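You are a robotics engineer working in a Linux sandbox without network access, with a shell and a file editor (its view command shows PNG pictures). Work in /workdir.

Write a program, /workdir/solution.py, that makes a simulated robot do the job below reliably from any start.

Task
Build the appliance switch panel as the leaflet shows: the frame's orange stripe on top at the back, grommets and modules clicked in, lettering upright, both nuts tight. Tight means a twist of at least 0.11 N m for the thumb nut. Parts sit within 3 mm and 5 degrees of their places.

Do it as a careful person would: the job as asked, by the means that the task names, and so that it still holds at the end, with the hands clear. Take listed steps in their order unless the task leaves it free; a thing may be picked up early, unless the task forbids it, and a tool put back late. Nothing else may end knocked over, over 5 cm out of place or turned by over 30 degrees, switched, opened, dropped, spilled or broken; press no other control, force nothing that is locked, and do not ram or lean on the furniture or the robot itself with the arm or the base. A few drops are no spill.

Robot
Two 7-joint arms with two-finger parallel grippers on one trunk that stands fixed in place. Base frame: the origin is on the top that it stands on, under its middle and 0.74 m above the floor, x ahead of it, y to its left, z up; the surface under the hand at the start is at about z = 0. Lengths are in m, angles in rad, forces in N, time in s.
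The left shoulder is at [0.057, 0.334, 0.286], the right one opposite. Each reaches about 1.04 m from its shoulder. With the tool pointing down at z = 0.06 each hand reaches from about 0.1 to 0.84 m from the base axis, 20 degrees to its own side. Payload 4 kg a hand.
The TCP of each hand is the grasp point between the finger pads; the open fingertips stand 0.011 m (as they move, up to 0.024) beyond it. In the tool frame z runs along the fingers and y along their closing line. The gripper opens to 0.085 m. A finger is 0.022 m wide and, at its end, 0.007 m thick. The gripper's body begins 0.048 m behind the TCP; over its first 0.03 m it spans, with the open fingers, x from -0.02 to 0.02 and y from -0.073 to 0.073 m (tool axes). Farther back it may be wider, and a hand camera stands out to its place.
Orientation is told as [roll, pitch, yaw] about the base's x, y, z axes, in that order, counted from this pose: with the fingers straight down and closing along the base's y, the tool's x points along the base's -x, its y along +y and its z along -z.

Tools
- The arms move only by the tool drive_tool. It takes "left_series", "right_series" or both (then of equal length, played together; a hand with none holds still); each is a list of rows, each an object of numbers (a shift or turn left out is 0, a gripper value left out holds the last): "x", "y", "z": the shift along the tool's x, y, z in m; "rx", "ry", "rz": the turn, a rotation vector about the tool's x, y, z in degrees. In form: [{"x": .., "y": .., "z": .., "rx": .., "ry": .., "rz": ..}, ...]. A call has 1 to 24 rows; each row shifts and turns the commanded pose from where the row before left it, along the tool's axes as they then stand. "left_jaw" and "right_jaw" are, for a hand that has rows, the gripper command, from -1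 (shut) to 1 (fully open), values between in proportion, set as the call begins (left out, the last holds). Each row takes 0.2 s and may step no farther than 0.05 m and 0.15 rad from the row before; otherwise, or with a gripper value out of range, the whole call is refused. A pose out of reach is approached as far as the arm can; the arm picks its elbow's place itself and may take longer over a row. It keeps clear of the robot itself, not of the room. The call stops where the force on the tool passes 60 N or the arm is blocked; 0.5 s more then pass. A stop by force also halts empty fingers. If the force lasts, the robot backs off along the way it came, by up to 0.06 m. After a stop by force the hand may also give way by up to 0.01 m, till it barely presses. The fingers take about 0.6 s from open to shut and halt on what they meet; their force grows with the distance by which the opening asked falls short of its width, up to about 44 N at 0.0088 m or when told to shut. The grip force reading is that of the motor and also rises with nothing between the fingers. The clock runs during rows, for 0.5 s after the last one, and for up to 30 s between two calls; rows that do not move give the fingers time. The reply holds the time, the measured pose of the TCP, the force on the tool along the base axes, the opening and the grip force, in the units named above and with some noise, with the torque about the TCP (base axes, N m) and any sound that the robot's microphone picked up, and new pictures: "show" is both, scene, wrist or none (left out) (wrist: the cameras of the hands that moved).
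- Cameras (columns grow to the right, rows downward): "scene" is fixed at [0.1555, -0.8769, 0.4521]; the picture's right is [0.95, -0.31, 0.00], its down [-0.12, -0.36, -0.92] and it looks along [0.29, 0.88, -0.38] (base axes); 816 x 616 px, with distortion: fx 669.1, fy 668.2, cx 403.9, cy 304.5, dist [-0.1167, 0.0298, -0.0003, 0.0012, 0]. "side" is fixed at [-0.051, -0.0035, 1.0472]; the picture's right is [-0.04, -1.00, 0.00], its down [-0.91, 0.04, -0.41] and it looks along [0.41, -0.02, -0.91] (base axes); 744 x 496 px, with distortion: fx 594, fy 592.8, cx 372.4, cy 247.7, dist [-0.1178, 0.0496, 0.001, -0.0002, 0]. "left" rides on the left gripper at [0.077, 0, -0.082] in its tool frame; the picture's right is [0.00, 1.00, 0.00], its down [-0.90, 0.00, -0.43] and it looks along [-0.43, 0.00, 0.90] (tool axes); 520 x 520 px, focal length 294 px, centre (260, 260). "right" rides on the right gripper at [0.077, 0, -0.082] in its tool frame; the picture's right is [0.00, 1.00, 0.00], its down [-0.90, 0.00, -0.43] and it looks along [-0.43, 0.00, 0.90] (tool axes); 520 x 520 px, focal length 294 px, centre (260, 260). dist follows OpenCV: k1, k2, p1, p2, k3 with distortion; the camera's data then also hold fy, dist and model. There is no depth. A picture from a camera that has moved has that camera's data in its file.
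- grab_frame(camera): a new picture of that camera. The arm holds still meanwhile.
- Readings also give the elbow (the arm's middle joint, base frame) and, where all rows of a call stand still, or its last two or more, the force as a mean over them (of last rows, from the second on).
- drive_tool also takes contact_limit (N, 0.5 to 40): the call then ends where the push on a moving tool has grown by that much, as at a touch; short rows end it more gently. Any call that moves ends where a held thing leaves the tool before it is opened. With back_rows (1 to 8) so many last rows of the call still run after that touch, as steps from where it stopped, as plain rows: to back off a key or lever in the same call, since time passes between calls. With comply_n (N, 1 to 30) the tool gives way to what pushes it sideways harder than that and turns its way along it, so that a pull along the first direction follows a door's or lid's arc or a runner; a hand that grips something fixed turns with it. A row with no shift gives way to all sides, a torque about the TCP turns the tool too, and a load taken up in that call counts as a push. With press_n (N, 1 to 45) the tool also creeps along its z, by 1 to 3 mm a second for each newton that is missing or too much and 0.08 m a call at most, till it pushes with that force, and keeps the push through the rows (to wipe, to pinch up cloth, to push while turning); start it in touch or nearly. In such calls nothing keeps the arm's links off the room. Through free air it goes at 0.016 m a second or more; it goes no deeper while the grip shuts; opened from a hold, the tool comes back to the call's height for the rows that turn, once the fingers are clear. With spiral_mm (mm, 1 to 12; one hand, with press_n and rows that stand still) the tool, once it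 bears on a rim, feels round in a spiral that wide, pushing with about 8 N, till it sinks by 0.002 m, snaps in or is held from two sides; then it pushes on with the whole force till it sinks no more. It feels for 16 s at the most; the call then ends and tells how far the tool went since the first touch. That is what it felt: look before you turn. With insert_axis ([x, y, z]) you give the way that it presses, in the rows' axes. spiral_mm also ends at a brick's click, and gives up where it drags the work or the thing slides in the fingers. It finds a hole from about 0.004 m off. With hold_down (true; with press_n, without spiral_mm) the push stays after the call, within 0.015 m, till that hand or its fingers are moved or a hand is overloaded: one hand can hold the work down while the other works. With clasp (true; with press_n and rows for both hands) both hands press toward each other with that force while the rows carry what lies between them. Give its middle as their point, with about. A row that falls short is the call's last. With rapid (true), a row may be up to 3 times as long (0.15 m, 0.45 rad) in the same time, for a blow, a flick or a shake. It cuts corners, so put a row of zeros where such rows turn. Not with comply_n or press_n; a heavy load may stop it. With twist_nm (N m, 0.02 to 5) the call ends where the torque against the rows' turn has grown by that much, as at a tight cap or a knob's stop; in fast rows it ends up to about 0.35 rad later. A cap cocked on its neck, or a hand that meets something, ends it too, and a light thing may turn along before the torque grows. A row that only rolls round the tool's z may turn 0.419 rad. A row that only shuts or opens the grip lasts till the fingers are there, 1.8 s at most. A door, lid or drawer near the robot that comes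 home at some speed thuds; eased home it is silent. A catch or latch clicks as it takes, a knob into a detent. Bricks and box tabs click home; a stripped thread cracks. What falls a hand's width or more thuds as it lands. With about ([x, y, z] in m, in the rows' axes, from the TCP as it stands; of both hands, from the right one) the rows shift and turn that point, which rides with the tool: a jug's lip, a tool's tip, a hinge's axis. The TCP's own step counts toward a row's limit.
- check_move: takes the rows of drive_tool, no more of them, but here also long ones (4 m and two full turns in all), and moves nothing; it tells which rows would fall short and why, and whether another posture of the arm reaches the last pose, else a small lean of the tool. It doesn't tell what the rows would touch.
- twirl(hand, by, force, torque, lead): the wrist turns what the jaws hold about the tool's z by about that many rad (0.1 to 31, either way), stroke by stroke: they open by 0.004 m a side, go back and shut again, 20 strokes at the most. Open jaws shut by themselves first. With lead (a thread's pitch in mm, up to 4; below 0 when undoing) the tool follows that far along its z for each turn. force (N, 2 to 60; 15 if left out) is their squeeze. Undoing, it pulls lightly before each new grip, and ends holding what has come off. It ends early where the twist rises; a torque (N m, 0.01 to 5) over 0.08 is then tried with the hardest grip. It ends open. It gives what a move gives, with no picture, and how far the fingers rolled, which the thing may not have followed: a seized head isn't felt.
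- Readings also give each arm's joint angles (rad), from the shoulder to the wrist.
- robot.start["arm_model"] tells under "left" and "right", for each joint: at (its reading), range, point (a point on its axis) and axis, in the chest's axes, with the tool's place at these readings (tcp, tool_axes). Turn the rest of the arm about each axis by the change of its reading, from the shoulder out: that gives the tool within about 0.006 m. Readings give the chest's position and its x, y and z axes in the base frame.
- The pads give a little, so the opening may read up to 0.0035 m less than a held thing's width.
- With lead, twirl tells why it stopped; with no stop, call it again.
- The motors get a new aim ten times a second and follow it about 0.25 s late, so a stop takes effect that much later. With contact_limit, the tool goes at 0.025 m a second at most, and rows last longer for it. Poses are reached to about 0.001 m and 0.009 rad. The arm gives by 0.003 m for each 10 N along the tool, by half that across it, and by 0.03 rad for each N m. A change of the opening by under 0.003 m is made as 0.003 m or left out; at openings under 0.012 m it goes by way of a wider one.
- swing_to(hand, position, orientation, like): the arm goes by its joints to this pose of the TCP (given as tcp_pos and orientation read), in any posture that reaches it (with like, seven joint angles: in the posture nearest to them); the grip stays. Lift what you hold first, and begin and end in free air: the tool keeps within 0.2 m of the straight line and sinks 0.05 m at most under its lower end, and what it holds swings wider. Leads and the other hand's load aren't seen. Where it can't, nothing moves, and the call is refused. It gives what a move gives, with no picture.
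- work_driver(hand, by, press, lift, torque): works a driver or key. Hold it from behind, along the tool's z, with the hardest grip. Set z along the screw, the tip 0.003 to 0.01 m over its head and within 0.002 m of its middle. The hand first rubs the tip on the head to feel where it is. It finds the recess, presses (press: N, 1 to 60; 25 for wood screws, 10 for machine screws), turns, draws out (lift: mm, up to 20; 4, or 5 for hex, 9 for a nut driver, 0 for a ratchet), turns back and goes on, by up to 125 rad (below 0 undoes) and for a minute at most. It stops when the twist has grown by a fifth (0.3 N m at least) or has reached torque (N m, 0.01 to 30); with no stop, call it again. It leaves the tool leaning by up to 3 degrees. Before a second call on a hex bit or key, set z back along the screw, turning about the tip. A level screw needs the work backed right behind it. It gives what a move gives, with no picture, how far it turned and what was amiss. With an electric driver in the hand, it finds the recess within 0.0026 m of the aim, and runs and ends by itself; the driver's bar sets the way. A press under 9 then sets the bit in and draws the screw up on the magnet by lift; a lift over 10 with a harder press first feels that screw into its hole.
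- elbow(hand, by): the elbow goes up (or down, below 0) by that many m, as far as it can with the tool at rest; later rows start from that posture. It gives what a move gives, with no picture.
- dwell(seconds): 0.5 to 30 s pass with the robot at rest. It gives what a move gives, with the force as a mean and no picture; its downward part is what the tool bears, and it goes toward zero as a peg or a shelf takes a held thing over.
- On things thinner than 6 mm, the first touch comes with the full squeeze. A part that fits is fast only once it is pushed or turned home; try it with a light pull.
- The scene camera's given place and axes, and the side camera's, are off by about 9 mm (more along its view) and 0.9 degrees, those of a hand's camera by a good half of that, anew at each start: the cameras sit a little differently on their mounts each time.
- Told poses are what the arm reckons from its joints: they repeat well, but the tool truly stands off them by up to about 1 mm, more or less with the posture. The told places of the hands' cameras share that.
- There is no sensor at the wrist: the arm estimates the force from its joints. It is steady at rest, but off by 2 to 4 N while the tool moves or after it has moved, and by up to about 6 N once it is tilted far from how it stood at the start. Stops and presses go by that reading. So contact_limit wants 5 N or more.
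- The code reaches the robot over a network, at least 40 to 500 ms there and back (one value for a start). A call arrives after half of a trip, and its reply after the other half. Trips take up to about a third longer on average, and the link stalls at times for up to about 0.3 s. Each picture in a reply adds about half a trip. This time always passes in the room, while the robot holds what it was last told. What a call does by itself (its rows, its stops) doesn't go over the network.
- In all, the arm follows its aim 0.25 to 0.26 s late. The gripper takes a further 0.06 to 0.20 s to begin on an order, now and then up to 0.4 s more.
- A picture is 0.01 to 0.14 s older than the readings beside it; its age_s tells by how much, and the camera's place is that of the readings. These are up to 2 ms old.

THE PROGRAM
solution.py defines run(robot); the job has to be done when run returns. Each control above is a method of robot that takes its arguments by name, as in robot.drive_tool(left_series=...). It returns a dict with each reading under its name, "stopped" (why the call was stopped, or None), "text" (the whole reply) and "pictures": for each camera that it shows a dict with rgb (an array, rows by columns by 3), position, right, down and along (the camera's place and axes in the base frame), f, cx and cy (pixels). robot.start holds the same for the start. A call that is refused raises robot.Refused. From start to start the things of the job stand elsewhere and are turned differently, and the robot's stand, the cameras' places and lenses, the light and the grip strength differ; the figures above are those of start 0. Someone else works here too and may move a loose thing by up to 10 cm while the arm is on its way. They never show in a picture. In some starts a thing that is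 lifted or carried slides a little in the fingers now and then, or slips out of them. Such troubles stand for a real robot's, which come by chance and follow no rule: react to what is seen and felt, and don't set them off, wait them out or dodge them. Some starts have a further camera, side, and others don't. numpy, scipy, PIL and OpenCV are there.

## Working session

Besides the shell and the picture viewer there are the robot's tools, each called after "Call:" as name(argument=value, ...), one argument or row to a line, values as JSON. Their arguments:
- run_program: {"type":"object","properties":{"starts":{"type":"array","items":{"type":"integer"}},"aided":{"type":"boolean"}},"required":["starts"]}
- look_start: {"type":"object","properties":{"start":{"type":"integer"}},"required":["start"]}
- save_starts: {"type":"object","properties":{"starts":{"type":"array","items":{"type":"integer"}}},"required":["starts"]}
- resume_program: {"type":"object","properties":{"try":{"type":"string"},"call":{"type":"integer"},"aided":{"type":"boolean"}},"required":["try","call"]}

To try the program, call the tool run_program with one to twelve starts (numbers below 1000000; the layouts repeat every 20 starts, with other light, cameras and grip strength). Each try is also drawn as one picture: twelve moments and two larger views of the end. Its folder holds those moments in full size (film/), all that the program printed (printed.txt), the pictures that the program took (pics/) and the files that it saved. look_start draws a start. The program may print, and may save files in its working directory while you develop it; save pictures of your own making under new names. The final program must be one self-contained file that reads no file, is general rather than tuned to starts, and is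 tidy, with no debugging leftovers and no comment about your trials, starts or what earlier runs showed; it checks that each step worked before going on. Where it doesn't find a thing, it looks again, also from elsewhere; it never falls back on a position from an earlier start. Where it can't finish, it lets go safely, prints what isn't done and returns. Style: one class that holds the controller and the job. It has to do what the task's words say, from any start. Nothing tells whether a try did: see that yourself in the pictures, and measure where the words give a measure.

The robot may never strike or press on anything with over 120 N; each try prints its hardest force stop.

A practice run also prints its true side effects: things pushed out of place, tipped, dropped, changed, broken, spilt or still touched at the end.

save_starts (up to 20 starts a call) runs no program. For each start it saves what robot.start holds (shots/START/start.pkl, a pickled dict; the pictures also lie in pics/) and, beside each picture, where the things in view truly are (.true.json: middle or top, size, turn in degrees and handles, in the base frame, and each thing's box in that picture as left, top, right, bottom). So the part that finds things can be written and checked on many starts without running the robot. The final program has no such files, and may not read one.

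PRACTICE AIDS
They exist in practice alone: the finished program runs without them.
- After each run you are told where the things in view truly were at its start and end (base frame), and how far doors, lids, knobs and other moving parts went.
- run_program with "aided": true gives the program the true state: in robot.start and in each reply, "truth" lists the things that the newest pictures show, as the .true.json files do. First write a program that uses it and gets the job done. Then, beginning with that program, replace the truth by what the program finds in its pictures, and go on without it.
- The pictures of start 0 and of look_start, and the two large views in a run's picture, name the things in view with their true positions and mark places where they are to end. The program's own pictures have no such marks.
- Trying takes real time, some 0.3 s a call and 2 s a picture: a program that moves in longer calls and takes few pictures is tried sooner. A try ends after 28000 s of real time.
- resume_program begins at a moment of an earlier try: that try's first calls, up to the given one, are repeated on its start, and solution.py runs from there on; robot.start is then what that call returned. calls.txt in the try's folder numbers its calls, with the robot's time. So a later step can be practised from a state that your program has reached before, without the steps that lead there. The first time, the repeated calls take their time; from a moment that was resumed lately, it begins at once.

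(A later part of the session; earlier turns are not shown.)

```bash
cd /workdir; ls runs | tail -14; for d in runs/039_start*; do echo "== $d"; grep -E "SURVEY|NOT SEATED|recovered|hunt|no route|swing off|stop in|heard in|check|let go|Traceback|Error|END|False|pushed home" $d/dbg.txt | cut -c1-170 | grep -v "heard in.*click" | head -14; done
```

```text
031_start218
031_start219
039_start213
039_start318
039_start322
039_start324
039_start329
039_start363
039_start370
039_start375
039_start406
039_start409
039_start416
039_start419
== runs/039_start213
 214 SURVEY 17 pics, panel [315.1 110.2  -0.3] [315.5 109.9  -0. ] missing {} real 762
 721   hunt fuse module [302.6 340.7   0. ] False #44-48
 748   recovered fuse module [302.6 340.7   0. ] 0 ['fuse module@[204 274]^0.1 z11', 'fuse module@[182 421]^0.1 z11', 'fuse module@[325 272]^-1.0 z38']
1021   stop in press stopped in row 6 (left hand): it sank and bears again, or is held from two sides; the commanded pose is now th
1033   pushed home 
1092   pushed home 
1164   stop in press stopped in row 6 (left hand): it sank and bears again, or is held from two sides; the commanded pose is now th
1175   pushed home 
1244   pushed home 
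1799 END fitted 18 pics 92 real 2759 cpu 175
== runs/039_start318
 199 SURVEY 18 pics, panel [365.3   8.6   1. ] [364.9   9.9  -0.3] missing {} real 742
 224   recovered grommet [ 325.2 -129.8    0. ] 0 ['grommet@[173 -94]^1.0 z-0', 'grommet@[ 272 -120]^1.0 z0']
 267   heard in  snap
 791   stop in press stopped in row 6 (left hand): it sank and bears again, or is held from two sides; the commanded pose is now th
 800   pushed home 
 853   pushed home 
 887   pushed home 
 943   pushed home 
1459 END fitted 18 pics 79 real 2349 cpu 152
== runs/039_start322
 205   swing off left [ 0.1  0.  -0.6  2.1 -0.2  1.1  2.1] [ 0.7 -0.   0.   2.2 -0.2  1.1  2.1] [ 0.1 -0.  -0.6  2.1 -0.2  1.1  2.2]
 241 SURVEY 17 pics, panel [265.4  60.4  -0.2] [265.2  59.6  -0.4] missing {} real 812
 390   stop in cross stopped in row 4 (right hand): the held thing left the tool; the commanded pose is now the measured one
 408   recovered blue rocker [442.  130.7   0. ] 0 ['blue rocker@[471   9]^0.1 z11']
 811   recovered fuse module [ 572.5 -168.8    0. ] 0 ['fuse module@[343 200]^0.1 z11', 'fuse module@[264 288]^0.1 z11', 'fuse module@[599 -84]^0.1 z11']
1010   let go
1018   recovered fuse module [ 570. -155.    0.] 0 ['fuse module@[ 587 -150]^0.1 z11']
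1168   pushed home 
1225   stop in press stopped in row 6 (left hand): it sank and bears again, or is held from two sides; the commanded pose is now th
1234   pushed home 
1274   pushed home 
1340   stop in press stopped in row 6 (left hand): it sank and bears again, or is held from two sides; the commanded pose is now th
1350   pushed home 
1372   stop in cross stopped in row 11 (left hand): the held thing left the tool; the commanded pose is now the measured one
== runs/039_start324
 194 SURVEY 18 pics, panel [364.9  60.   -0.2] [364.6  59.3   0.4] missing {} real 781
 814   pushed home 
 843   stop in cross stopped in row 7 (left hand): the held thing left the tool; the commanded pose is now the measured one
 843   heard in cross thud, thud
 846   recovered red carrier [430.1 186.4   0. ] 0 ['red carrier@[260 186]^1.0 z-0', 'red carrier@[570 173]^-0.0 z12']
 895   pushed home 
 929   pushed home 
 966   recovered red carrier [567.8 173.7   0. ] 0 ['red carrier@[593 160]^-0.0 z12']
1047   pushed home 
1070   stop in cross stopped in row 5 (right hand): the held thing left the tool; the commanded pose is now the measured one
1073   recovered cover [ 484.7 -155.3    0. ] 0 ['cover@[ 491 -195]^1.0 z11']
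1607 END fitted 18 pics 82 real 2521 cpu 164
== runs/039_start329
 206   swing off left [-0.2 -0.  -0.6  2.5 -0.   0.7  0. ] [ 0.5 -0.   0.   2.5  0.   0.7  0. ] [ 0.2 -0.  -0.3  2.5 -0.   0.7  0.1]
 271 SURVEY 18 pics, panel [287.4 -53.8  -0. ] [287.3 -52.5  -0.5] missing {} real 828
 323   swing off left [-0.1 -0.  -0.5  2.5 -0.   0.7 -0.4] [ 0.7 -0.   0.   2.5  0.   0.7 -0.7] [ 0.4 -0.  -0.3  2.5 -0.   0.7 -0.6]
 711   stop in cross stopped in row 9 (right hand): the held thing left the tool; the commanded pose is now the measured one
 733   hunt fuse module [238.  -46.8   0. ] True #44-48
 733   recovered fuse module [238.  -46.8   0. ] 0 ['fuse module@[113  27]^0.1 z11', 'fuse module@[ 32 129]^0.1 z11', 'fuse module@[ 88 181]^0.1 z11', 'fuse module@[239 -
1069   pushed home 
1101   swing off left [ 0.3 -0.  -0.7  2.5 -0.   0.7  1.4] [ 1.1 -0.   0.   2.5  0.   0.7  1.4] [ 0.7 -0.  -0.3  2.5 -0.   0.7  1.4]
1120   swing off left [ 1.1  0.2 -1.   2.4  0.2  0.7  2.6] [ 2.1 -0.   0.   2.5  0.   0.7  2.8] [ 1.7 -0.  -0.4  2.5 -0.   0.7  2.9]
1145   pushed home 
1201   pushed home 
1286   pushed home 
1828 END fitted 18 pics 93 real 2850 cpu 216
== runs/039_start363
 182 SURVEY 17 pics, panel [316.1   9.2  -0.6] [315.6  10.5  -0.5] missing {} real 785
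 848   stop in press stopped in row 6 (left hand): it sank and bears again, or is held from two sides; the commanded pose is now th
 857   pushed home 
 891   pushed home 
 923   pushed home 
 978   pushed home 
1515 END fitted 18 pics 84 real 2499 cpu 156
== runs/039_start370
   0   no route right [387.7   0.2 343.4] [-0.2  0.  -1. ] [ 2.1 -0.5  1.3  1.7  0.5  1.6  2.3]
   7   swing off right [ 2.1 -0.5  1.3  1.7  0.5  1.6  2.3] [0.2 0.  0.  1.6 0.  1.5 2.9] [ 0.5  0.   0.3  1.6 -0.   1.5  2.9]
 216 SURVEY 19 pics, panel [365.8 -90.5  -0.7] [364.8 -90.   -0.2] missing {} real 827
 800   pushed home 
 836   pushed home 
 890   pushed home 
 935   pushed home 
1471 END fitted 18 pics 71 real 2416 cpu 162
== runs/039_start375
 188 SURVEY 17 pics, panel [315.1 109.7   0.1] [315.3 109.8  -0.3] missing {} real 768
 320   stop in cross stopped in row 4 (left hand): the held thing left the tool; the commanded pose is now the measured one
 325   recovered blue rocker [466.  259.3   0. ] 0 ['blue rocker@[511 267]^0.1 z18']
 483   stop in cross stopped in row 7 (left hand): the held thing left the tool; the commanded pose is now the measured one
 483   heard in cross thud
 486   recovered yellow rocker [467.3 265.1   0. ] 0 ['yellow rocker@[461 462]^0.1 z11']
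 529   stop in cross stopped in row 4 (left hand): the held thing left the tool; the commanded pose is now the measured one
 533   recovered yellow rocker [533.1 418.8   0. ] 0 ['yellow rocker@[411 439]^0.1 z11']
 675   stop in cross stopped in row 7 (left hand): the held thing left the tool; the commanded pose is now the measured one
 682   recovered fuse module [396.  493.8   0. ] 0 ['fuse module@[335 277]^0.1 z11', 'fuse module@[264 247]^0.1 z11', 'fuse module@[189 374]^0.1 z11', 'fuse module@[396 4
 706   stop in cross stopped in row 6 (left hand): the held thing left the tool; the commanded pose is now the measured one
 712   recovered fuse module [388.8 455.    0. ] 0 ['fuse module@[335 277]^0.1 z11', 'fuse module@[264 247]^0.1 z11', 'fuse module@[189 374]^0.1 z11', 'fuse module@[406 4
1053   stop in press stopped in row 6 (right hand): it sank and bears again, or is held from two sides; the commanded pose is now t
1068   stop in press stopped in row 6 (right hand): it sank and bears again, or is held from two sides; the commanded pose is now t
== runs/039_start406
 342 SURVEY 27 pics, panel [364.3 -39.9   1.1] [365.3 -39.8   0.5] missing {'black rocker': 1, 'fuse module': -1} real 959
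 436   heard in  pop
 992   pushed home 
1037   pushed home 
1067   pushed home 
1129   pushed home 
1414   recovered nut [551.2 -16.8   0. ] 0 ['nut@[517 -70]^1.0 z0']
1660 END fitted 18 pics 88 real 2648 cpu 241
== runs/039_start409
 283 SURVEY 18 pics, panel [286.3 -51.3  -0.4] [286.3 -52.8  -0.7] missing {} real 885
 735   swing off left [ 0.6  0.  -0.6  2.3  0.1  1.   0.7] [1.3 0.  0.  2.4 0.2 1.  0.5] [ 1.1  0.  -0.3  2.4  0.2  1.   0.5]
 746   hunt black rocker [146.4 194.4   0. ] False #41-44
 857   recovered black rocker [146.4 194.4   0. ] 0 ['black rocker@[163 277]^1.0 z-0']
1075   no route right [275.7 195.   88.6] [ 0.9  0.  -0.4] [ 1.   0.7 -0.   1.9 -0.8  0.3 -1.7]
1075   no route right [275.7 160.   88.6] [ 0.9  0.  -0.4] [ 1.   0.7 -0.   1.9 -0.8  0.3 -1.7]
1249   pushed home 
1285   swing off left [ 1.2 -0.  -0.6  2.5 -0.   0.7  1.9] [ 1.9 -0.   0.   2.5  0.   0.7  1.9] [ 1.6 -0.  -0.3  2.5 -0.   0.7  1.9]
1323   pushed home 
1356   pushed home 
1404   pushed home 
1946 END fitted 18 pics 95 real 2974 cpu 231
== runs/039_start416
 208 SURVEY 18 pics, panel [366.8 110.4  -1. ] [365.3 109.7  -0.3] missing {} real 828
1116   stop in press stopped in row 6 (right hand): it sank and bears again, or is held from two sides; the commanded pose is now t
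1128   pushed home 
1186   stop in press stopped in row 6 (right hand): it sank and bears again, or is held from two sides; the commanded pose is now t
1197   pushed home 
1243   pushed home 
1301   pushed home 
1655   stop in press stopped in row 6 (left hand): it sank and bears again, or is held from two sides; the commanded pose is now th
1877 END fitted 18 pics 87 real 2945 cpu 175
== runs/039_start419
 264 SURVEY 18 pics, panel [264.9   9.8  -0.4] [265.2  10.3  -0.4] missing {} real 809
 482   stop in swing stopped (right hand): the held thing left the tool; the commanded pose is now the measured one
 482   heard in swing thud
 486   recovered yellow rocker [ 561.4 -243.8    0. ] 0 ['yellow rocker@[ 523 -285]^0.1 z11']
 791   stop in cross stopped in row 5 (left hand): the held thing left the tool; the commanded pose is now the measured one
 795   recovered fuse module [452.8 271.4   0. ] 0 ['fuse module@[245 198]^0.1 z11', 'fuse module@[314 424]^0.1 z11', 'fuse module@[273 322]^0.1 z11']
1141   pushed home 
1177   pushed home 
1220   stop in press stopped in row 6 (right hand): it sank and bears again, or is held from two sides; the commanded pose is now t
1231   pushed home 
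1249   no route right [284.6 193.   94.2] [ 0.3  0.1 -0.9] [ 1.6  0.8 -0.3  1.7  0.9  0.7  1.2]
1249   no route right [284.3 195.   94.2] [ 0.3 -0.  -0.9] [ 1.6  0.8 -0.3  1.7  0.9  0.7  1.2]
1249   no route right [284.6 228.   94.2] [ 0.3  0.1 -0.9] [ 1.6  0.8 -0.3  1.7  0.9  0.7  1.2]
1249   no route right [285.6 226.3  94.2] [ 0.3  0.2 -0.9] [ 1.6  0.8 -0.3  1.7  0.9  0.7  1.2]
```

```bash
cd /workdir; ls runs/039_start213 runs/039_start213/film; for d in runs/039_start*; do echo "== $d"; grep twirl $d/dbg.txt | cut -c1-150; done
```

```text
runs/039_start213:
calls.txt
dbg.txt
film
film.png
log.pkl
pics
printed.txt
solution.py

runs/039_start213/film:
00_0s.png
01_49s.png
02_102s.png
03_185s.png
04_260s.png
05_370s.png
06_565s.png
07_783s.png
08_1021s.png
09_1192s.png
10_1504s.png
11_1799s.png
== runs/039_start213
     twirl 3.002 2 None z 108.3 None
     twirl 12.008 5 None z 106.0 None
     twirl 12.008 5 None z 105.4 None
     twirl 10.647 6 the twist at the wrist rose to the torque asked for z 105.2 None
     twirl 0.035 2 the twist at the wrist rose to the torque asked for z 107.5 None
     twirl 3.002 2 None z 108.5 None
     twirl 12.008 5 None z 106.5 None
     twirl 12.008 5 None z 105.8 None
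     twirl 10.873 6 the twist at the wrist rose to the torque asked for z 107.9 None
     twirl 0.035 2 the twist at the wrist rose to the torque asked for z 107.6 None
== runs/039_start318
     twirl 3.002 2 None z 108.6 None
     twirl 12.008 5 None z 105.2 None
     twirl 12.008 6 None z 106.3 None
     twirl 10.821 6 the twist at the wrist rose to the torque asked for z 104.8 None
     twirl 0.035 2 the twist at the wrist rose to the torque asked for z 107.8 None
     twirl 3.002 2 None z 108.5 None
     twirl 12.008 5 None z 106.3 None
     twirl 12.008 5 None z 105.8 None
     twirl 10.734 6 the twist at the wrist rose to the torque asked for z 104.5 None
     twirl 0.035 2 the twist at the wrist rose to the torque asked for z 107.6 None
== runs/039_start322
     twirl 3.002 2 None z 107.8 None
     twirl 12.008 5 None z 105.3 None
     twirl 12.008 5 None z 105.1 None
     twirl 11.1 7 the twist at the wrist rose to the torque asked for z 106.9 None
     twirl 0.035 2 the twist at the wrist rose to the torque asked for z 107.2 None
     twirl 3.002 2 None z 108.1 None
     twirl 12.008 5 None z 106.4 None
     twirl 12.008 5 None z 105.3 None
     twirl 10.838 6 the twist at the wrist rose to the torque asked for z 106.1 None
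     twirl 0.035 2 the twist at the wrist rose to the torque asked for z 107.3 None
== runs/039_start324
     twirl 3.002 3 None z 108.1 None
     twirl 12.008 5 None z 106.4 None
     twirl 12.008 6 None z 107.9 None
     twirl 11.1 6 the twist at the wrist rose to the torque asked for z 107.4 None
     twirl 0.035 2 the twist at the wrist rose to the torque asked for z 107.3 None
     twirl 3.002 2 None z 108.0 None
     twirl 12.008 5 None z 106.5 None
     twirl 12.008 5 None z 107.3 None
     twirl 10.577 6 the twist at the wrist rose to the torque asked for z 107.6 None
     twirl 0.035 2 the twist at the wrist rose to the torque asked for z 107.4 None
== runs/039_start329
     twirl 3.002 3 None z 107.8 None
     twirl 12.008 5 None z 105.4 None
     twirl 12.008 5 None z 105.9 None
     twirl 10.926 6 the twist at the wrist rose to the torque asked for z 107.8 None
     twirl 0.192 2 the twist at the wrist rose to the torque asked for z 107.2 None
     twirl 3.002 3 None z 107.3 None
     twirl 12.008 6 None z 104.3 None
     twirl 12.008 6 None z 105.5 None
     twirl 11.554 8 the twist at the wrist rose to the torque asked for z 104.2 None
     twirl 0.035 2 the twist at the wrist rose to the torque asked for z 107.3 None
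== runs/039_start363
     twirl 3.002 2 None z 108.3 None
     twirl 12.008 5 None z 106.2 None
     twirl 12.008 5 None z 105.8 None
     twirl 10.873 6 the twist at the wrist rose to the torque asked for z 104.6 None
     twirl 0.035 2 the twist at the wrist rose to the torque asked for z 107.3 None
     twirl 3.002 2 None z 107.6 None
     twirl 12.008 5 None z 106.8 None
     twirl 12.008 5 None z 106.7 None
     twirl 10.751 6 the twist at the wrist rose to the torque asked for z 106.4 None
     twirl 0.035 2 the twist at the wrist rose to the torque asked for z 107.0 None
== runs/039_start370
     twirl 3.002 2 None z 107.5 None
     twirl 12.008 5 None z 105.4 None
     twirl 12.008 5 None z 105.8 None
     twirl 10.577 6 the twist at the wrist rose to the torque asked for z 107.2 None
     twirl 0.192 2 the twist at the wrist rose to the torque asked for z 107.4 None
     twirl 3.002 2 None z 108.3 None
     twirl 12.008 6 None z 106.0 None
     twirl 12.008 5 None z 104.8 None
     twirl 10.734 6 the twist at the wrist rose to the torque asked for z 107.6 None
     twirl 0.035 2 the twist at the wrist rose to the torque asked for z 107.5 None
== runs/039_start375
     twirl 3.002 2 None z 108.3 None
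     twirl 12.008 5 None z 106.7 None
     twirl 12.008 5 None z 106.8 None
     twirl 10.926 6 the twist at the wrist rose to the torque asked for z 104.9 None
     twirl 0.035 2 the twist at the wrist rose to the torque asked for z 107.4 None
     twirl 3.002 2 None z 108.4 None
     twirl 12.008 5 None z 105.7 None
     twirl 12.008 5 None z 106.7 None
     twirl 10.402 5 the twist at the wrist rose to the torque asked for z 107.5 None
     twirl 0.035 2 the twist at the wrist rose to the torque asked for z 107.5 None
== runs/039_start406
     twirl 3.002 2 None z 108.1 None
     twirl 12.008 5 None z 107.6 None
     twirl 12.008 6 None z 106.3 None
     twirl 10.978 6 the twist at the wrist rose to the torque asked for z 107.7 None
     twirl 0.035 2 the twist at the wrist rose to the torque asked for z 107.8 None
     twirl 3.002 2 None z 109.2 None
     twirl 12.008 6 None z 107.7 None
     twirl 12.008 6 None z 107.5 None
     twirl 10.838 6 the twist at the wrist rose to the torque asked for z 107.8 None
     twirl 0.14 2 the twist at the wrist rose to the torque asked for z 108.0 None
== runs/039_start409
     twirl 3.002 3 None z 107.9 None
     twirl 12.008 5 None z 106.1 None
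     twirl 12.008 5 None z 106.0 None
     twirl 10.908 6 the twist at the wrist rose to the torque asked for z 107.4 None
     twirl 0.035 2 the twist at the wrist rose to the torque asked for z 106.7 None
     twirl 3.002 3 None z 108.6 None
     twirl 12.008 6 None z 104.7 None
     twirl 12.008 6 None z 105.0 None
     twirl 11.135 6 the twist at the wrist rose to the torque asked for z 105.3 None
     twirl 0.035 2 the twist at the wrist rose to the torque asked for z 107.1 None
== runs/039_start416
     twirl 3.002 2 None z 107.8 None
     twirl 12.008 5 None z 106.3 None
     twirl 12.008 5 None z 105.2 None
     twirl 10.926 6 the twist at the wrist rose to the torque asked for z 107.9 None
     twirl 0.017 2 the twist at the wrist rose to the torque asked for z 107.4 None
     twirl 3.002 2 None z 107.5 None
     twirl 12.008 5 None z 103.8 None
     twirl 12.008 5 None z 104.4 None
     twirl 11.257 6 the twist at the wrist rose to the torque asked for z 104.4 None
     twirl 0.035 2 the twist at the wrist rose to the torque asked for z 107.2 None
== runs/039_start419
     twirl 3.002 2 None z 107.9 None
     twirl 12.008 5 None z 106.0 None
     twirl 12.008 6 None z 105.5 None
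     twirl 10.647 6 the twist at the wrist rose to the torque asked for z 108.2 None
     twirl 0.035 2 the twist at the wrist rose to the torque asked for z 108.0 None
     twirl 3.002 2 None z 108.4 None
     twirl 12.008 5 None z 108.8 None
     twirl 12.008 5 None z 107.9 None
     twirl 10.542 6 the twist at the wrist rose to the torque asked for z 107.8 None
     twirl 0.035 2 the twist at the wrist rose to the torque asked for z 107.1 None
```

View /workdir/runs/039_start213/film.png

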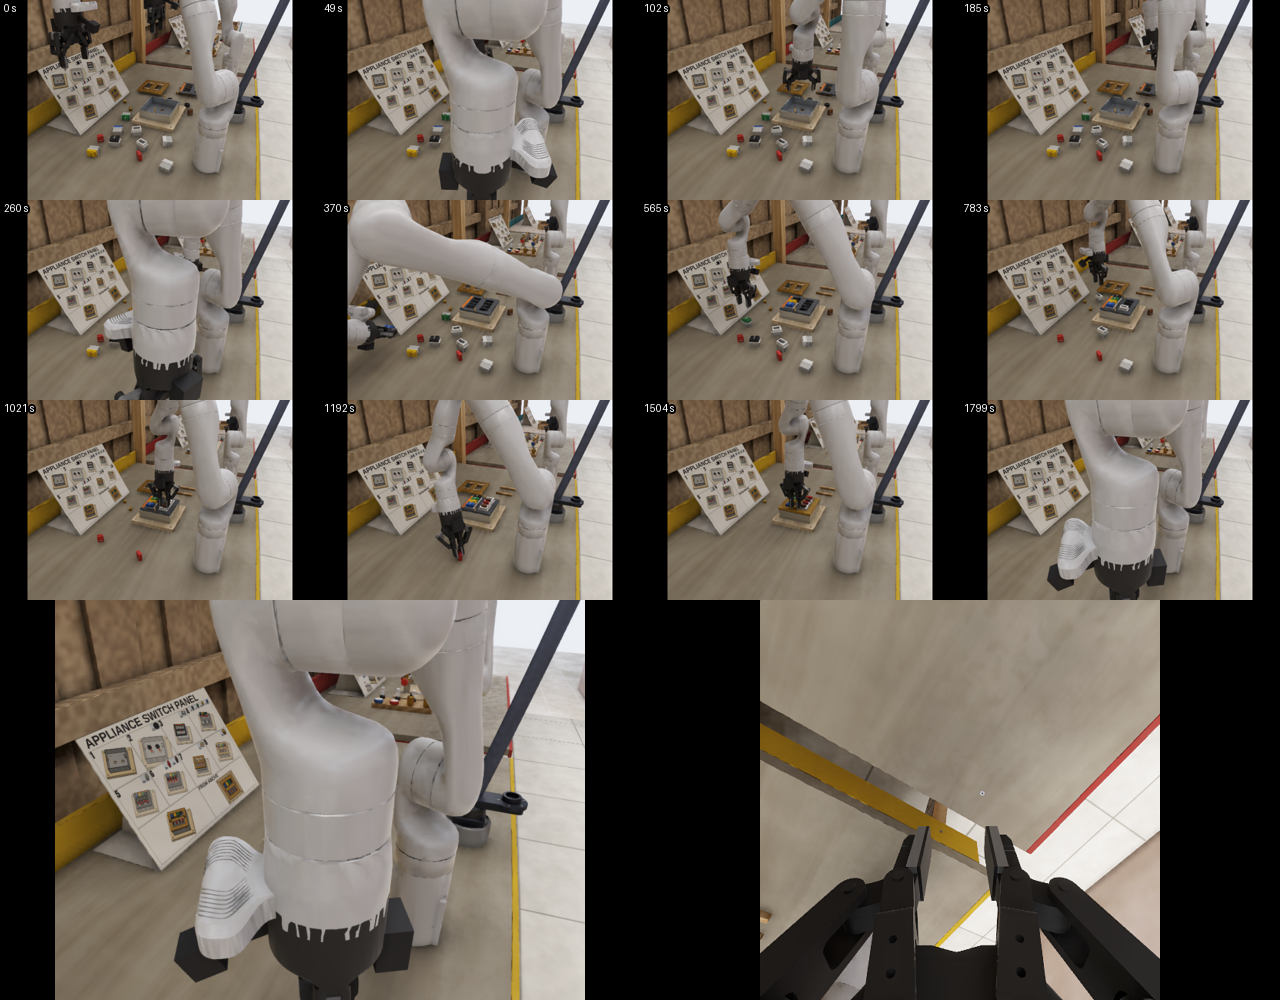

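```bash
cd /workdir; sed -n 1,200p runs/039_start406/dbg.txt | grep -vE "^\s+[0-9]+   (inhand|seat|lower|press)" | cut -c1-200 | head -60; echo; grep -n "" runs/039_start409/dbg.txt | sed -n 55,85p | cut -c1-200
```

```text
 342 SURVEY 27 pics, panel [364.3 -39.9   1.1] [365.3 -39.8   0.5] missing {'black rocker': 1, 'fuse module': -1} real 959
 342 PLAN grommet grommet@[ 376 -185]^1.0 right direct cost 0.5 lean 1
 368   picked gap 26.0 fit moved 0.3 #27
 386 PLAN grommet grommet@[ 227 -186]^1.0 left direct cost 0.7 lean 0
 418   picked gap 25.7 fit moved 2.0 #29
 436   heard in  pop
 438 PLAN frame frame@[ 311 -332]^1.0 right direct cost 2.4 lean 1
 465   picked gap 55.2 fit moved 1.3 #31
 480   SEATED [-0.1 -0.2 -1.1] [0.3 0.1 0. ] e0.65 #33
 480 PLAN blue rocker blue rocker@[506 168]^0.1 right STAGE cost 18.0 lean 20
 499   picked gap 41.8 stand moved 1.1 #34
 519   set down ['blue rocker@[497 105]^0.1']
 519 PLAN blue rocker blue rocker@[497 105]^0.1 left STAGE cost 10.4 lean 30
 546   picked gap 41.8 stand moved 1.7 #36
 558   set down ['blue rocker@[535 160]^1.0']
 558 PLAN blue rocker blue rocker@[535 160]^1.0 left direct cost 0.0 lean 0
 577   picked gap 34.1 fit moved 11.9 #38
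 593 PLAN yellow rocker yellow rocker@[341 285]^1.0 left direct cost 0.9 lean 0
 606   picked gap 34.1 fit moved 2.8 #40
 623 PLAN green rocker green rocker@[427 147]^0.1 left STAGE cost 9.8 lean 30
 640   picked gap 41.8 stand moved 1.9 #42
 656   set down ['green rocker@[535 160]^1.0']
 656 PLAN green rocker green rocker@[535 160]^1.0 left direct cost 0.0 lean 0
 674   picked gap 34.1 fit moved 8.6 #44
 692 PLAN black rocker black rocker@[443 256]^1.0 left direct cost 0.0 lean 0
 703   picked gap 34.1 fit moved 0.5 #46
 721 PLAN fuse module fuse module@[345 211]^1.0 left direct cost 0.6 lean 0
 736   picked gap 34.1 fit moved 1.0 #48
 753 PLAN fuse module fuse module@[311 154]^0.1 right STAGE cost 9.9 lean 30
 781   picked gap 41.8 stand moved 2.7 #50
 795   set down ['fuse module@[430 160]^1.0']
 795 PLAN fuse module fuse module@[430 160]^1.0 right direct cost 0.0 lean 0
 807   picked gap 34.1 fit moved 1.2 #52
 828 PLAN fuse module fuse module@[365 369]^0.1 right STAGE cost 11.7 lean 20
 843   picked gap 41.8 stand moved 1.9 #54
 857   set down ['fuse module@[360 195]^1.0']
 857 PLAN fuse module fuse module@[360 195]^1.0 right direct cost 0.0 lean 0
 870   picked gap 34.1 fit moved 0.5 #56
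 887 PLAN fuse module fuse module@[284 105]^0.1 right STAGE cost 12.3 lean 20
 905   picked gap 41.8 stand moved 0.7 #58
 924   set down ['fuse module@[255 160]^1.0']
 924 PLAN fuse module fuse module@[255 160]^1.0 right direct cost 0.0 lean 0
 936   picked gap 34.1 fit moved 1.2 #60
 954 PLAN brown carrier brown carrier@[ 503 -151]^1.0 right direct cost 0.0 lean 1
 966   picked gap 23.9 fit moved 7.2 #62
 992   pushed home 
 994   SEATED [-1.  -0.   1.5] [ 0.  -0.9  0.1] e0.66 #65
 994 PLAN red carrier red carrier@[525 233]^1.0 left direct cost 0.7 lean 1
1017   picked gap 23.9 fit moved 1.4 #66
1021   inhand [-1.5  0.1 -0. ] [0.1 0.4 0. ] e0.71 #67
1021   seat [-0.3 -0.9 -0. ] [-0.  0. -0.]
1028   lower rise -0.6 [-0.4 -0.5]  None
1029   press {} rise -2.1 [-0.4 -0.6]  None
1036   press {} rise -1.2 [ 0.5 -0.6]  None
1037   pushed home 
1039   SEATED [-0.7  0.4 -1.1] [-0.  -1.6  0.3] e0.58 #68
1039 PLAN brown carrier brown carrier@[440 362]^1.0 left direct cost 0.0 lean 1
1049   picked gap 23.9 fit moved 2.0 #69
1054   inhand [-1.5  0.2  0.2] [0.3 0.8 0.3] e0.81 #70
1054   seat [-0.8 -0.7 -0. ] [-0.   0.  -0.2]

55:Trying again, since the fingers did not close on the black rocker as they should.
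56: 735   swing off left [ 0.6  0.  -0.6  2.3  0.1  1.   0.7] [1.3 0.  0.  2.4 0.2 1.  0.5] [ 1.1  0.  -0.3  2.4  0.2  1.   0.5]
57: 746   hunt black rocker [146.4 194.4   0. ] False #41-44
58: 857   recovered black rocker [146.4 194.4   0. ] 0 ['black rocker@[163 277]^1.0 z-0']
59: 857 PLAN black rocker black rocker@[163 277]^1.0 right STAGE cost 10.2 lean 20
60: 894   picked gap 42.0 stand moved 3.7 #49
61: 897   inhand [ 0.2  0.1 -0.6] [0.  0.2 0.1] e0.55 #50
62: 904   set down ['black rocker@[255 160]^1.0']
63: 904 PLAN black rocker black rocker@[255 160]^1.0 right direct cost 0.0 lean 0
64: 916   picked gap 34.1 fit moved 0.4 #51
65: 919   inhand [ 0.4  0.2 -0.1] [-0.  -0.2 -0.1] e0.71 #52
66: 919   seat [0. 0. 0.] [0. 0. 0.]
67: 927   lower rise 1.8 [-0.2  0.5]  stopped in row 1 (right hand):
68: 929   press {} rise 0.4 [-0.  -0.1] snap None
69: 934 PLAN fuse module fuse module@[130 113]^1.0 right direct cost 0.0 lean 0
70: 949   picked gap 34.1 fit moved 0.2 #53
71: 952   inhand [ 0.4  0.1 -0.1] [-0.1  0.6 -0. ] e0.61 #54
72: 952   seat [-0.4 -1.5 -0. ] [-0.   0.   0.2]
73: 960   lower rise 1.4 [ 0.1 -0.3]  stopped in row 1 (right hand):
74: 962   press {} rise 0.2 [0.1 0.1] snap None
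75: 966 PLAN fuse module fuse module@[ 86 179]^0.1 right STAGE cost 9.4 lean 30
76: 982   picked gap 42.0 stand moved 0.3 #55
77: 994   inhand [0.1 0.2 0.2] [-0.1  0.8  0.2] e0.63 #56
78:1000   set down ['fuse module@[255 160]^1.0']
79:1000 PLAN fuse module fuse module@[255 160]^1.0 right direct cost 0.0 lean 0
80:1012   picked gap 34.1 fit moved 0.9 #57
81:1016   inhand [ 0.   0.4 -0. ] [0.2 0.5 0.1] e0.64 #58
82:1016   seat [-1.1 -1.2 -0. ] [-0.  -0.   0.1]
83:1022   lower rise 21.0 [-0.1 -0.2]  stopped in row 1 (right hand):
84:1025   inhand [-0.   0.   0.1] [0.  0.2 0. ] e0.62 #59
85:1025   seat [-1.4 -1.4 -0. ] [-0.   0.   0.1]
```

```bash
cd /workdir; cat src/9_fit.py; ls runs/039_start213/pics | tail -5
```

```text
    # ------------------------------------------------------------ fitting

    def seat_in(self, view, kind, at):
        """A part's seat, corrected by how the things that form it show in a view."""
        panel = self.panel[view.hand]
        bases = [('box', (0, 0, 0), 0.8)]
        if kind in ROCKERS + CARRIERS + ['fuse module']:
            bases = [('frame', (0, 0, RIM_TOP), 1.2)] + [('fuse module', (*at[:2], 44), 0.5)] * (kind in CARRIERS)
        for base, place, slack in bases:
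            model, where = SHAPES[base], panel @ pose(place)
            others = [self.room_of(part) for part in self.fitted if apart(part.where, where)[0] > 5]
            clear = behind(view, np.vstack(others + [self.load(view.tool)]), model, where)
            freedom = np.diag([0.001, 0.001, 0.006, slack, slack, 0.1])
            where = align([clear], model, where, freedom, (3, 2, 1.5, 1, 1))
            if edge_support(clear, model, where) > 0.45:
                panel = where @ inverse(pose(place))
        return panel @ pose(at)

    def take_aim(self, kind, at):
        """Brings the held part over its seat, and gives the seat as the hand's camera sees it."""
        part, hand = self.held, self.held.hand
        view = None
        for _ in range(6):
            strain, spin, waiting = self.approach(hand, kind, at, part.grip)
            if part.kind != kind:
                raise Setback(f'the {kind} in the hand turned out to be a {part.kind}')
            if strain >= 40 or -waiting[2, 2] < (0.9 if kind in OUTLINES else 0.98):
                raise Setback(f'the {kind} cannot be fitted in this grip')
            distance, angle = apart(self.tool(hand), waiting)
            if view and distance < 4 and angle < 0.06:
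                return self.seat_in(view, kind, at) @ spin
            view = None
            if distance < 25 and angle < 0.3:
                self.follow(hand, [waiting])
                view = self.inspect()
            elif self.travel(hand, waiting):
                view = self.inspect()
        raise Setback(f'the {kind} could not be brought over its seat')

    def lower(self, hand, goal, entry):
        """Lowers the held part straight into its seat until it touches, and gives how high it then stands."""
        self.follow(hand, [lifted(goal, self.tool(hand)[2, 3] - goal[2, 3])])
        if not self.follow(hand, [lifted(goal, entry + 3)], contact_limit=10):
            self.settle(hand, lifted(goal, entry + 3), 0.25)
            self.follow(hand, [lifted(goal, -1.5)], contact_limit=8)
        return self.tool(hand)[2, 3] - goal[2, 3]

    def press(self, hand, goal, force, **options):
        """Pushes the held part straight down, and gives how high it then stands."""
        downward = [float(value) for value in -self.tool(hand)[2, :3]]
        if options:
            options['insert_axis'] = downward
        self.play(hand, [STILL] * 6, press_n=force, **options)
        return self.tool(hand)[2, 3] - goal[2, 3]

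    def insert(self, kind, at):
        """Puts the held part into its seat and drives it home, and gives the seat."""
        hand, (entry, force) = self.held.hand, ENTRIES[family(kind)]
        entry -= at[2]
        for attempt in range(4):
            seat = self.take_aim(kind, at)
            goal = seat @ self.held.grip
            self.heard = ''
            rise = self.lower(hand, goal, entry)
            if attempt and entry - (7 if kind in CARRIERS else 2.5) < rise < entry + 2.5:
                rise = self.press(hand, goal, force, spiral_mm=3)
            if rise < entry - 2.5 or kind == 'grommet' and rise < entry + 1:
                if kind == 'nut':
                    return seat
                for _ in range(2):
                    if 'snap' not in self.heard and (rise > 0.7 or force > 20):
                        rise = self.press(hand, goal, force)
                    if 'snap' in self.heard or rise < 1.2 and force < 45:
                        return seat
                if rise < 0.7:
                    return seat
            self.rise(hand, entry + 12 - rise)
        raise Setback(f'the {kind} would not go into its seat')

    def push_home(self, hand, kind, seat):
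        """Presses on a part with the shut fingers, in case it slid back in the grip. Gives how high it then stands."""
        top = moved(seat, SHAPES[kind].span[2, 1] * Z)
        goal = pose(top + finger_length(0) * Z, hand_axes(split_axes(self.tool(hand)[:3, :3])[1]))
        self.follow(hand, [lifted(goal, 10)], 0)
        self.follow(hand, [goal], contact_limit=8)
        rise = self.press(hand, goal, ENTRIES[family(kind)][1])
        self.rise(hand, 15)
        return rise

    def lay_on(self, kind, at):
        """Lowers the cover until the fingers all but touch the carriers, which guide it the rest of the way."""
        hand = self.held.hand
        seat = self.take_aim(kind, at)
        goal = seat @ self.held.grip
        tips = np.vstack([box_corners(box) for box in hand_boxes(goal, self.held.width)[[0, 3]]])
        goal = lifted(goal, CARRIER_TOP + 0.8 - tips[:, 2].min())
        self.follow(hand, [lifted(goal, 8)])
        self.settle(hand, lifted(goal, 8), 0.25)
        self.follow(hand, [goal], contact_limit=8)
        return seat

    def tighten(self, seat):
        """Runs the held nut down its stud, until a fresh grip no longer turns it and it shows on the cover."""
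        nut, self.held = self.held, None
        hand, empty_grips, tips = nut.hand, 0, NUT_GRIP
        for angle in [3] + [12] * 9:
            stopped = self.note(self.robot.twirl(hand=hand, by=angle, force=15, torque=NUT_TORQUE, lead=0.4)) or ''
            firm = 'torque' in stopped and abs(self.reading['fingers rolled']) < 0.5
            empty_grips = empty_grips + 1 if 'nothing' in stopped else 0
            # Fingers that ride up over the nut's cap have to take it lower down.
            tips = min(tips, NUT_GRIP - 1.4 * empty_grips)
            self.set_gap(hand, nut.width + 8)
            axes = hand_axes(split_axes(self.tool(hand)[:3, :3])[1])
            self.settle(hand, pose((*seat[:2, 3], self.panel[hand][2, 3] + tips + finger_length(nut.width)), axes))
            if firm and self.seen_in_seat(hand, 'nut', seat):
                self.held = nut
                return
            if empty_grips > 2:
                break
        self.lose(nut, seat)
        raise Setback('the nut did not run down its stud')

    def seen_in_seat(self, hand, kind, seat):
        """Looks whether a part sits in its seat."""
        view = self.unblocked(self.photo(hand), kind, seat)
        if kind in CARRIERS:
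            return appraise(view, kind, seat).match > 0.35
        where = align([view], SHAPES[kind], seat, np.diag([0.02, 0.02, 0.02, 1, 1, 2]), (5, 3, 2, 1.5, 1, 1))
        distance, angle = apart(where, seat)
        return edge_support(view, SHAPES[kind], where) > 0.4 and distance < 3 and angle < 0.06

    def fit(self, kind, at):
        """Fits the held part, lets go and looks that it stays."""
        part, hand = self.held, self.held.hand
        seat = self.panel[hand] @ pose(at)
        if kind == 'cover':
            seat = self.lay_on(kind, at)
        elif not self.on_stud(part, at):
            seat = self.insert(kind, at)
        if kind == 'nut':
            self.tighten(seat)
        self.release(25)
        home = kind != 'grommet'
        if kind in CARRIERS or kind == 'grommet' and 'snap' not in self.heard:
            home &= -4 < self.push_home(hand, kind, seat) < 1.5
        self.follow(hand, [lifted(self.tool(hand), max(150 - self.tool(hand)[2, 3], 20))], part.width + 7)
        if not (kind == 'nut' or 'snap' in self.heard or home and self.seen_in_seat(hand, kind, seat)):
            self.lose(part, seat)
            raise Setback(f'the {kind} does not sit as it should')
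        part.where = seat
        self.fitted.append(part)

    def fell_into_place(self, kind, at):
        """Counts the frame or the cover as fitted where it was found on its seat, and tells whether it was."""
        part, seat = next(part for part in self.parts if part.kind == kind), self.panel['left'] @ pose(at)
        for spin in spins(kind):
            if within(part.where, seat @ spin, 2.5, 0.04):
                self.forget(part)
                self.fitted.append(part)
                return True
        return False

    # ------------------------------------------------------------ the job

    def step(self, kind, at):
        """Finds a part of a kind and fits it, however often it has to be set down or found again."""
        self.refused, self.landings = [], []
        for _ in range(24):
            try:
                if self.held:
                    self.set_down()
                if self.lost:
                    lost, self.lost = self.lost, None
                    self.recover(lost.kind, lost.spot)
                if not any(part.kind == kind for part in self.parts):
                    self.recover(kind, self.panel['left'][:3, 3])
                if kind in OUTLINES and self.fell_into_place(kind, at):
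                    return
                plan = self.choose(kind, at)
                aim = self.pick(plan, at if plan.aim == 'fit' else None)
                if aim == 'fit':
                    self.fit(kind, at)
                    return
                if aim == 'free':
                    self.let_go()
            except (Setback, self.robot.Refused) as setback:
                print(f'Trying again, since {setback}.')
                self.back_off()
        raise RuntimeError(f'the {kind} could not be fitted')

    def back_off(self):
        """Takes the hands gently up from among the things on the bench."""
        for hand in set(HANDS) - self.parked:
            tool = self.tool(hand)
            with suppress(Setback):
                if tool[2, 3] < 120:
                    self.follow(hand, [lifted(tool, 130 - tool[2, 3])], contact_limit=30)

    def build(self):
        """Does the whole job, or as much of it as can be done, and leaves the hands clear."""
        try:
            self.survey()
            for kind, at in STEPS[len(self.fitted):]:
                self.step(kind, at)
            print('The panel is built.')
        except Exception as error:
            print(f'Stopped, since {error}. Not fitted:', ', '.join(kind for kind, _ in STEPS[len(self.fitted):]))
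        self.withdraw()

    def withdraw(self):
        """Puts down what is still held and takes both hands away."""
        with suppress(Setback, RuntimeError, self.robot.Refused):
            self.refused = []
            if self.held:
                self.let_go()
        with suppress(Setback, self.robot.Refused):
            self.back_off()
            for hand in HANDS:
                self.park(hand)


def run(robot):
    PanelBuilder(robot).build()
823_left.png
833_left.json
833_left.png
866_left.json
866_left.png
```

```bash
cd /workdir; cat > tools/ends.py <<'E'
import sys, glob, cv2, numpy as np
ims=[]
for d in sorted(glob.glob(f'/workdir/runs/{sys.argv[1]}_start*')):
    p=sorted(glob.glob(d+'/pics/*.png'),key=lambda s:int(s.split('/')[-1].split('_')[0]))[-1]
    im=cv2.imread(p); cv2.putText(im,d.split('start')[1]+' '+p.split('/')[-1],(5,20),0,0.6,(0,255,255),2); ims.append(im)
while len(ims)%4: ims.append(np.zeros_like(ims[0]))
cv2.imwrite('/workdir/view/a.png',np.vstack([np.hstack(ims[i:i+4]) for i in range(0,len(ims),4)]))
E
python3 tools/ends.py 039
```

```text
(no output)
```

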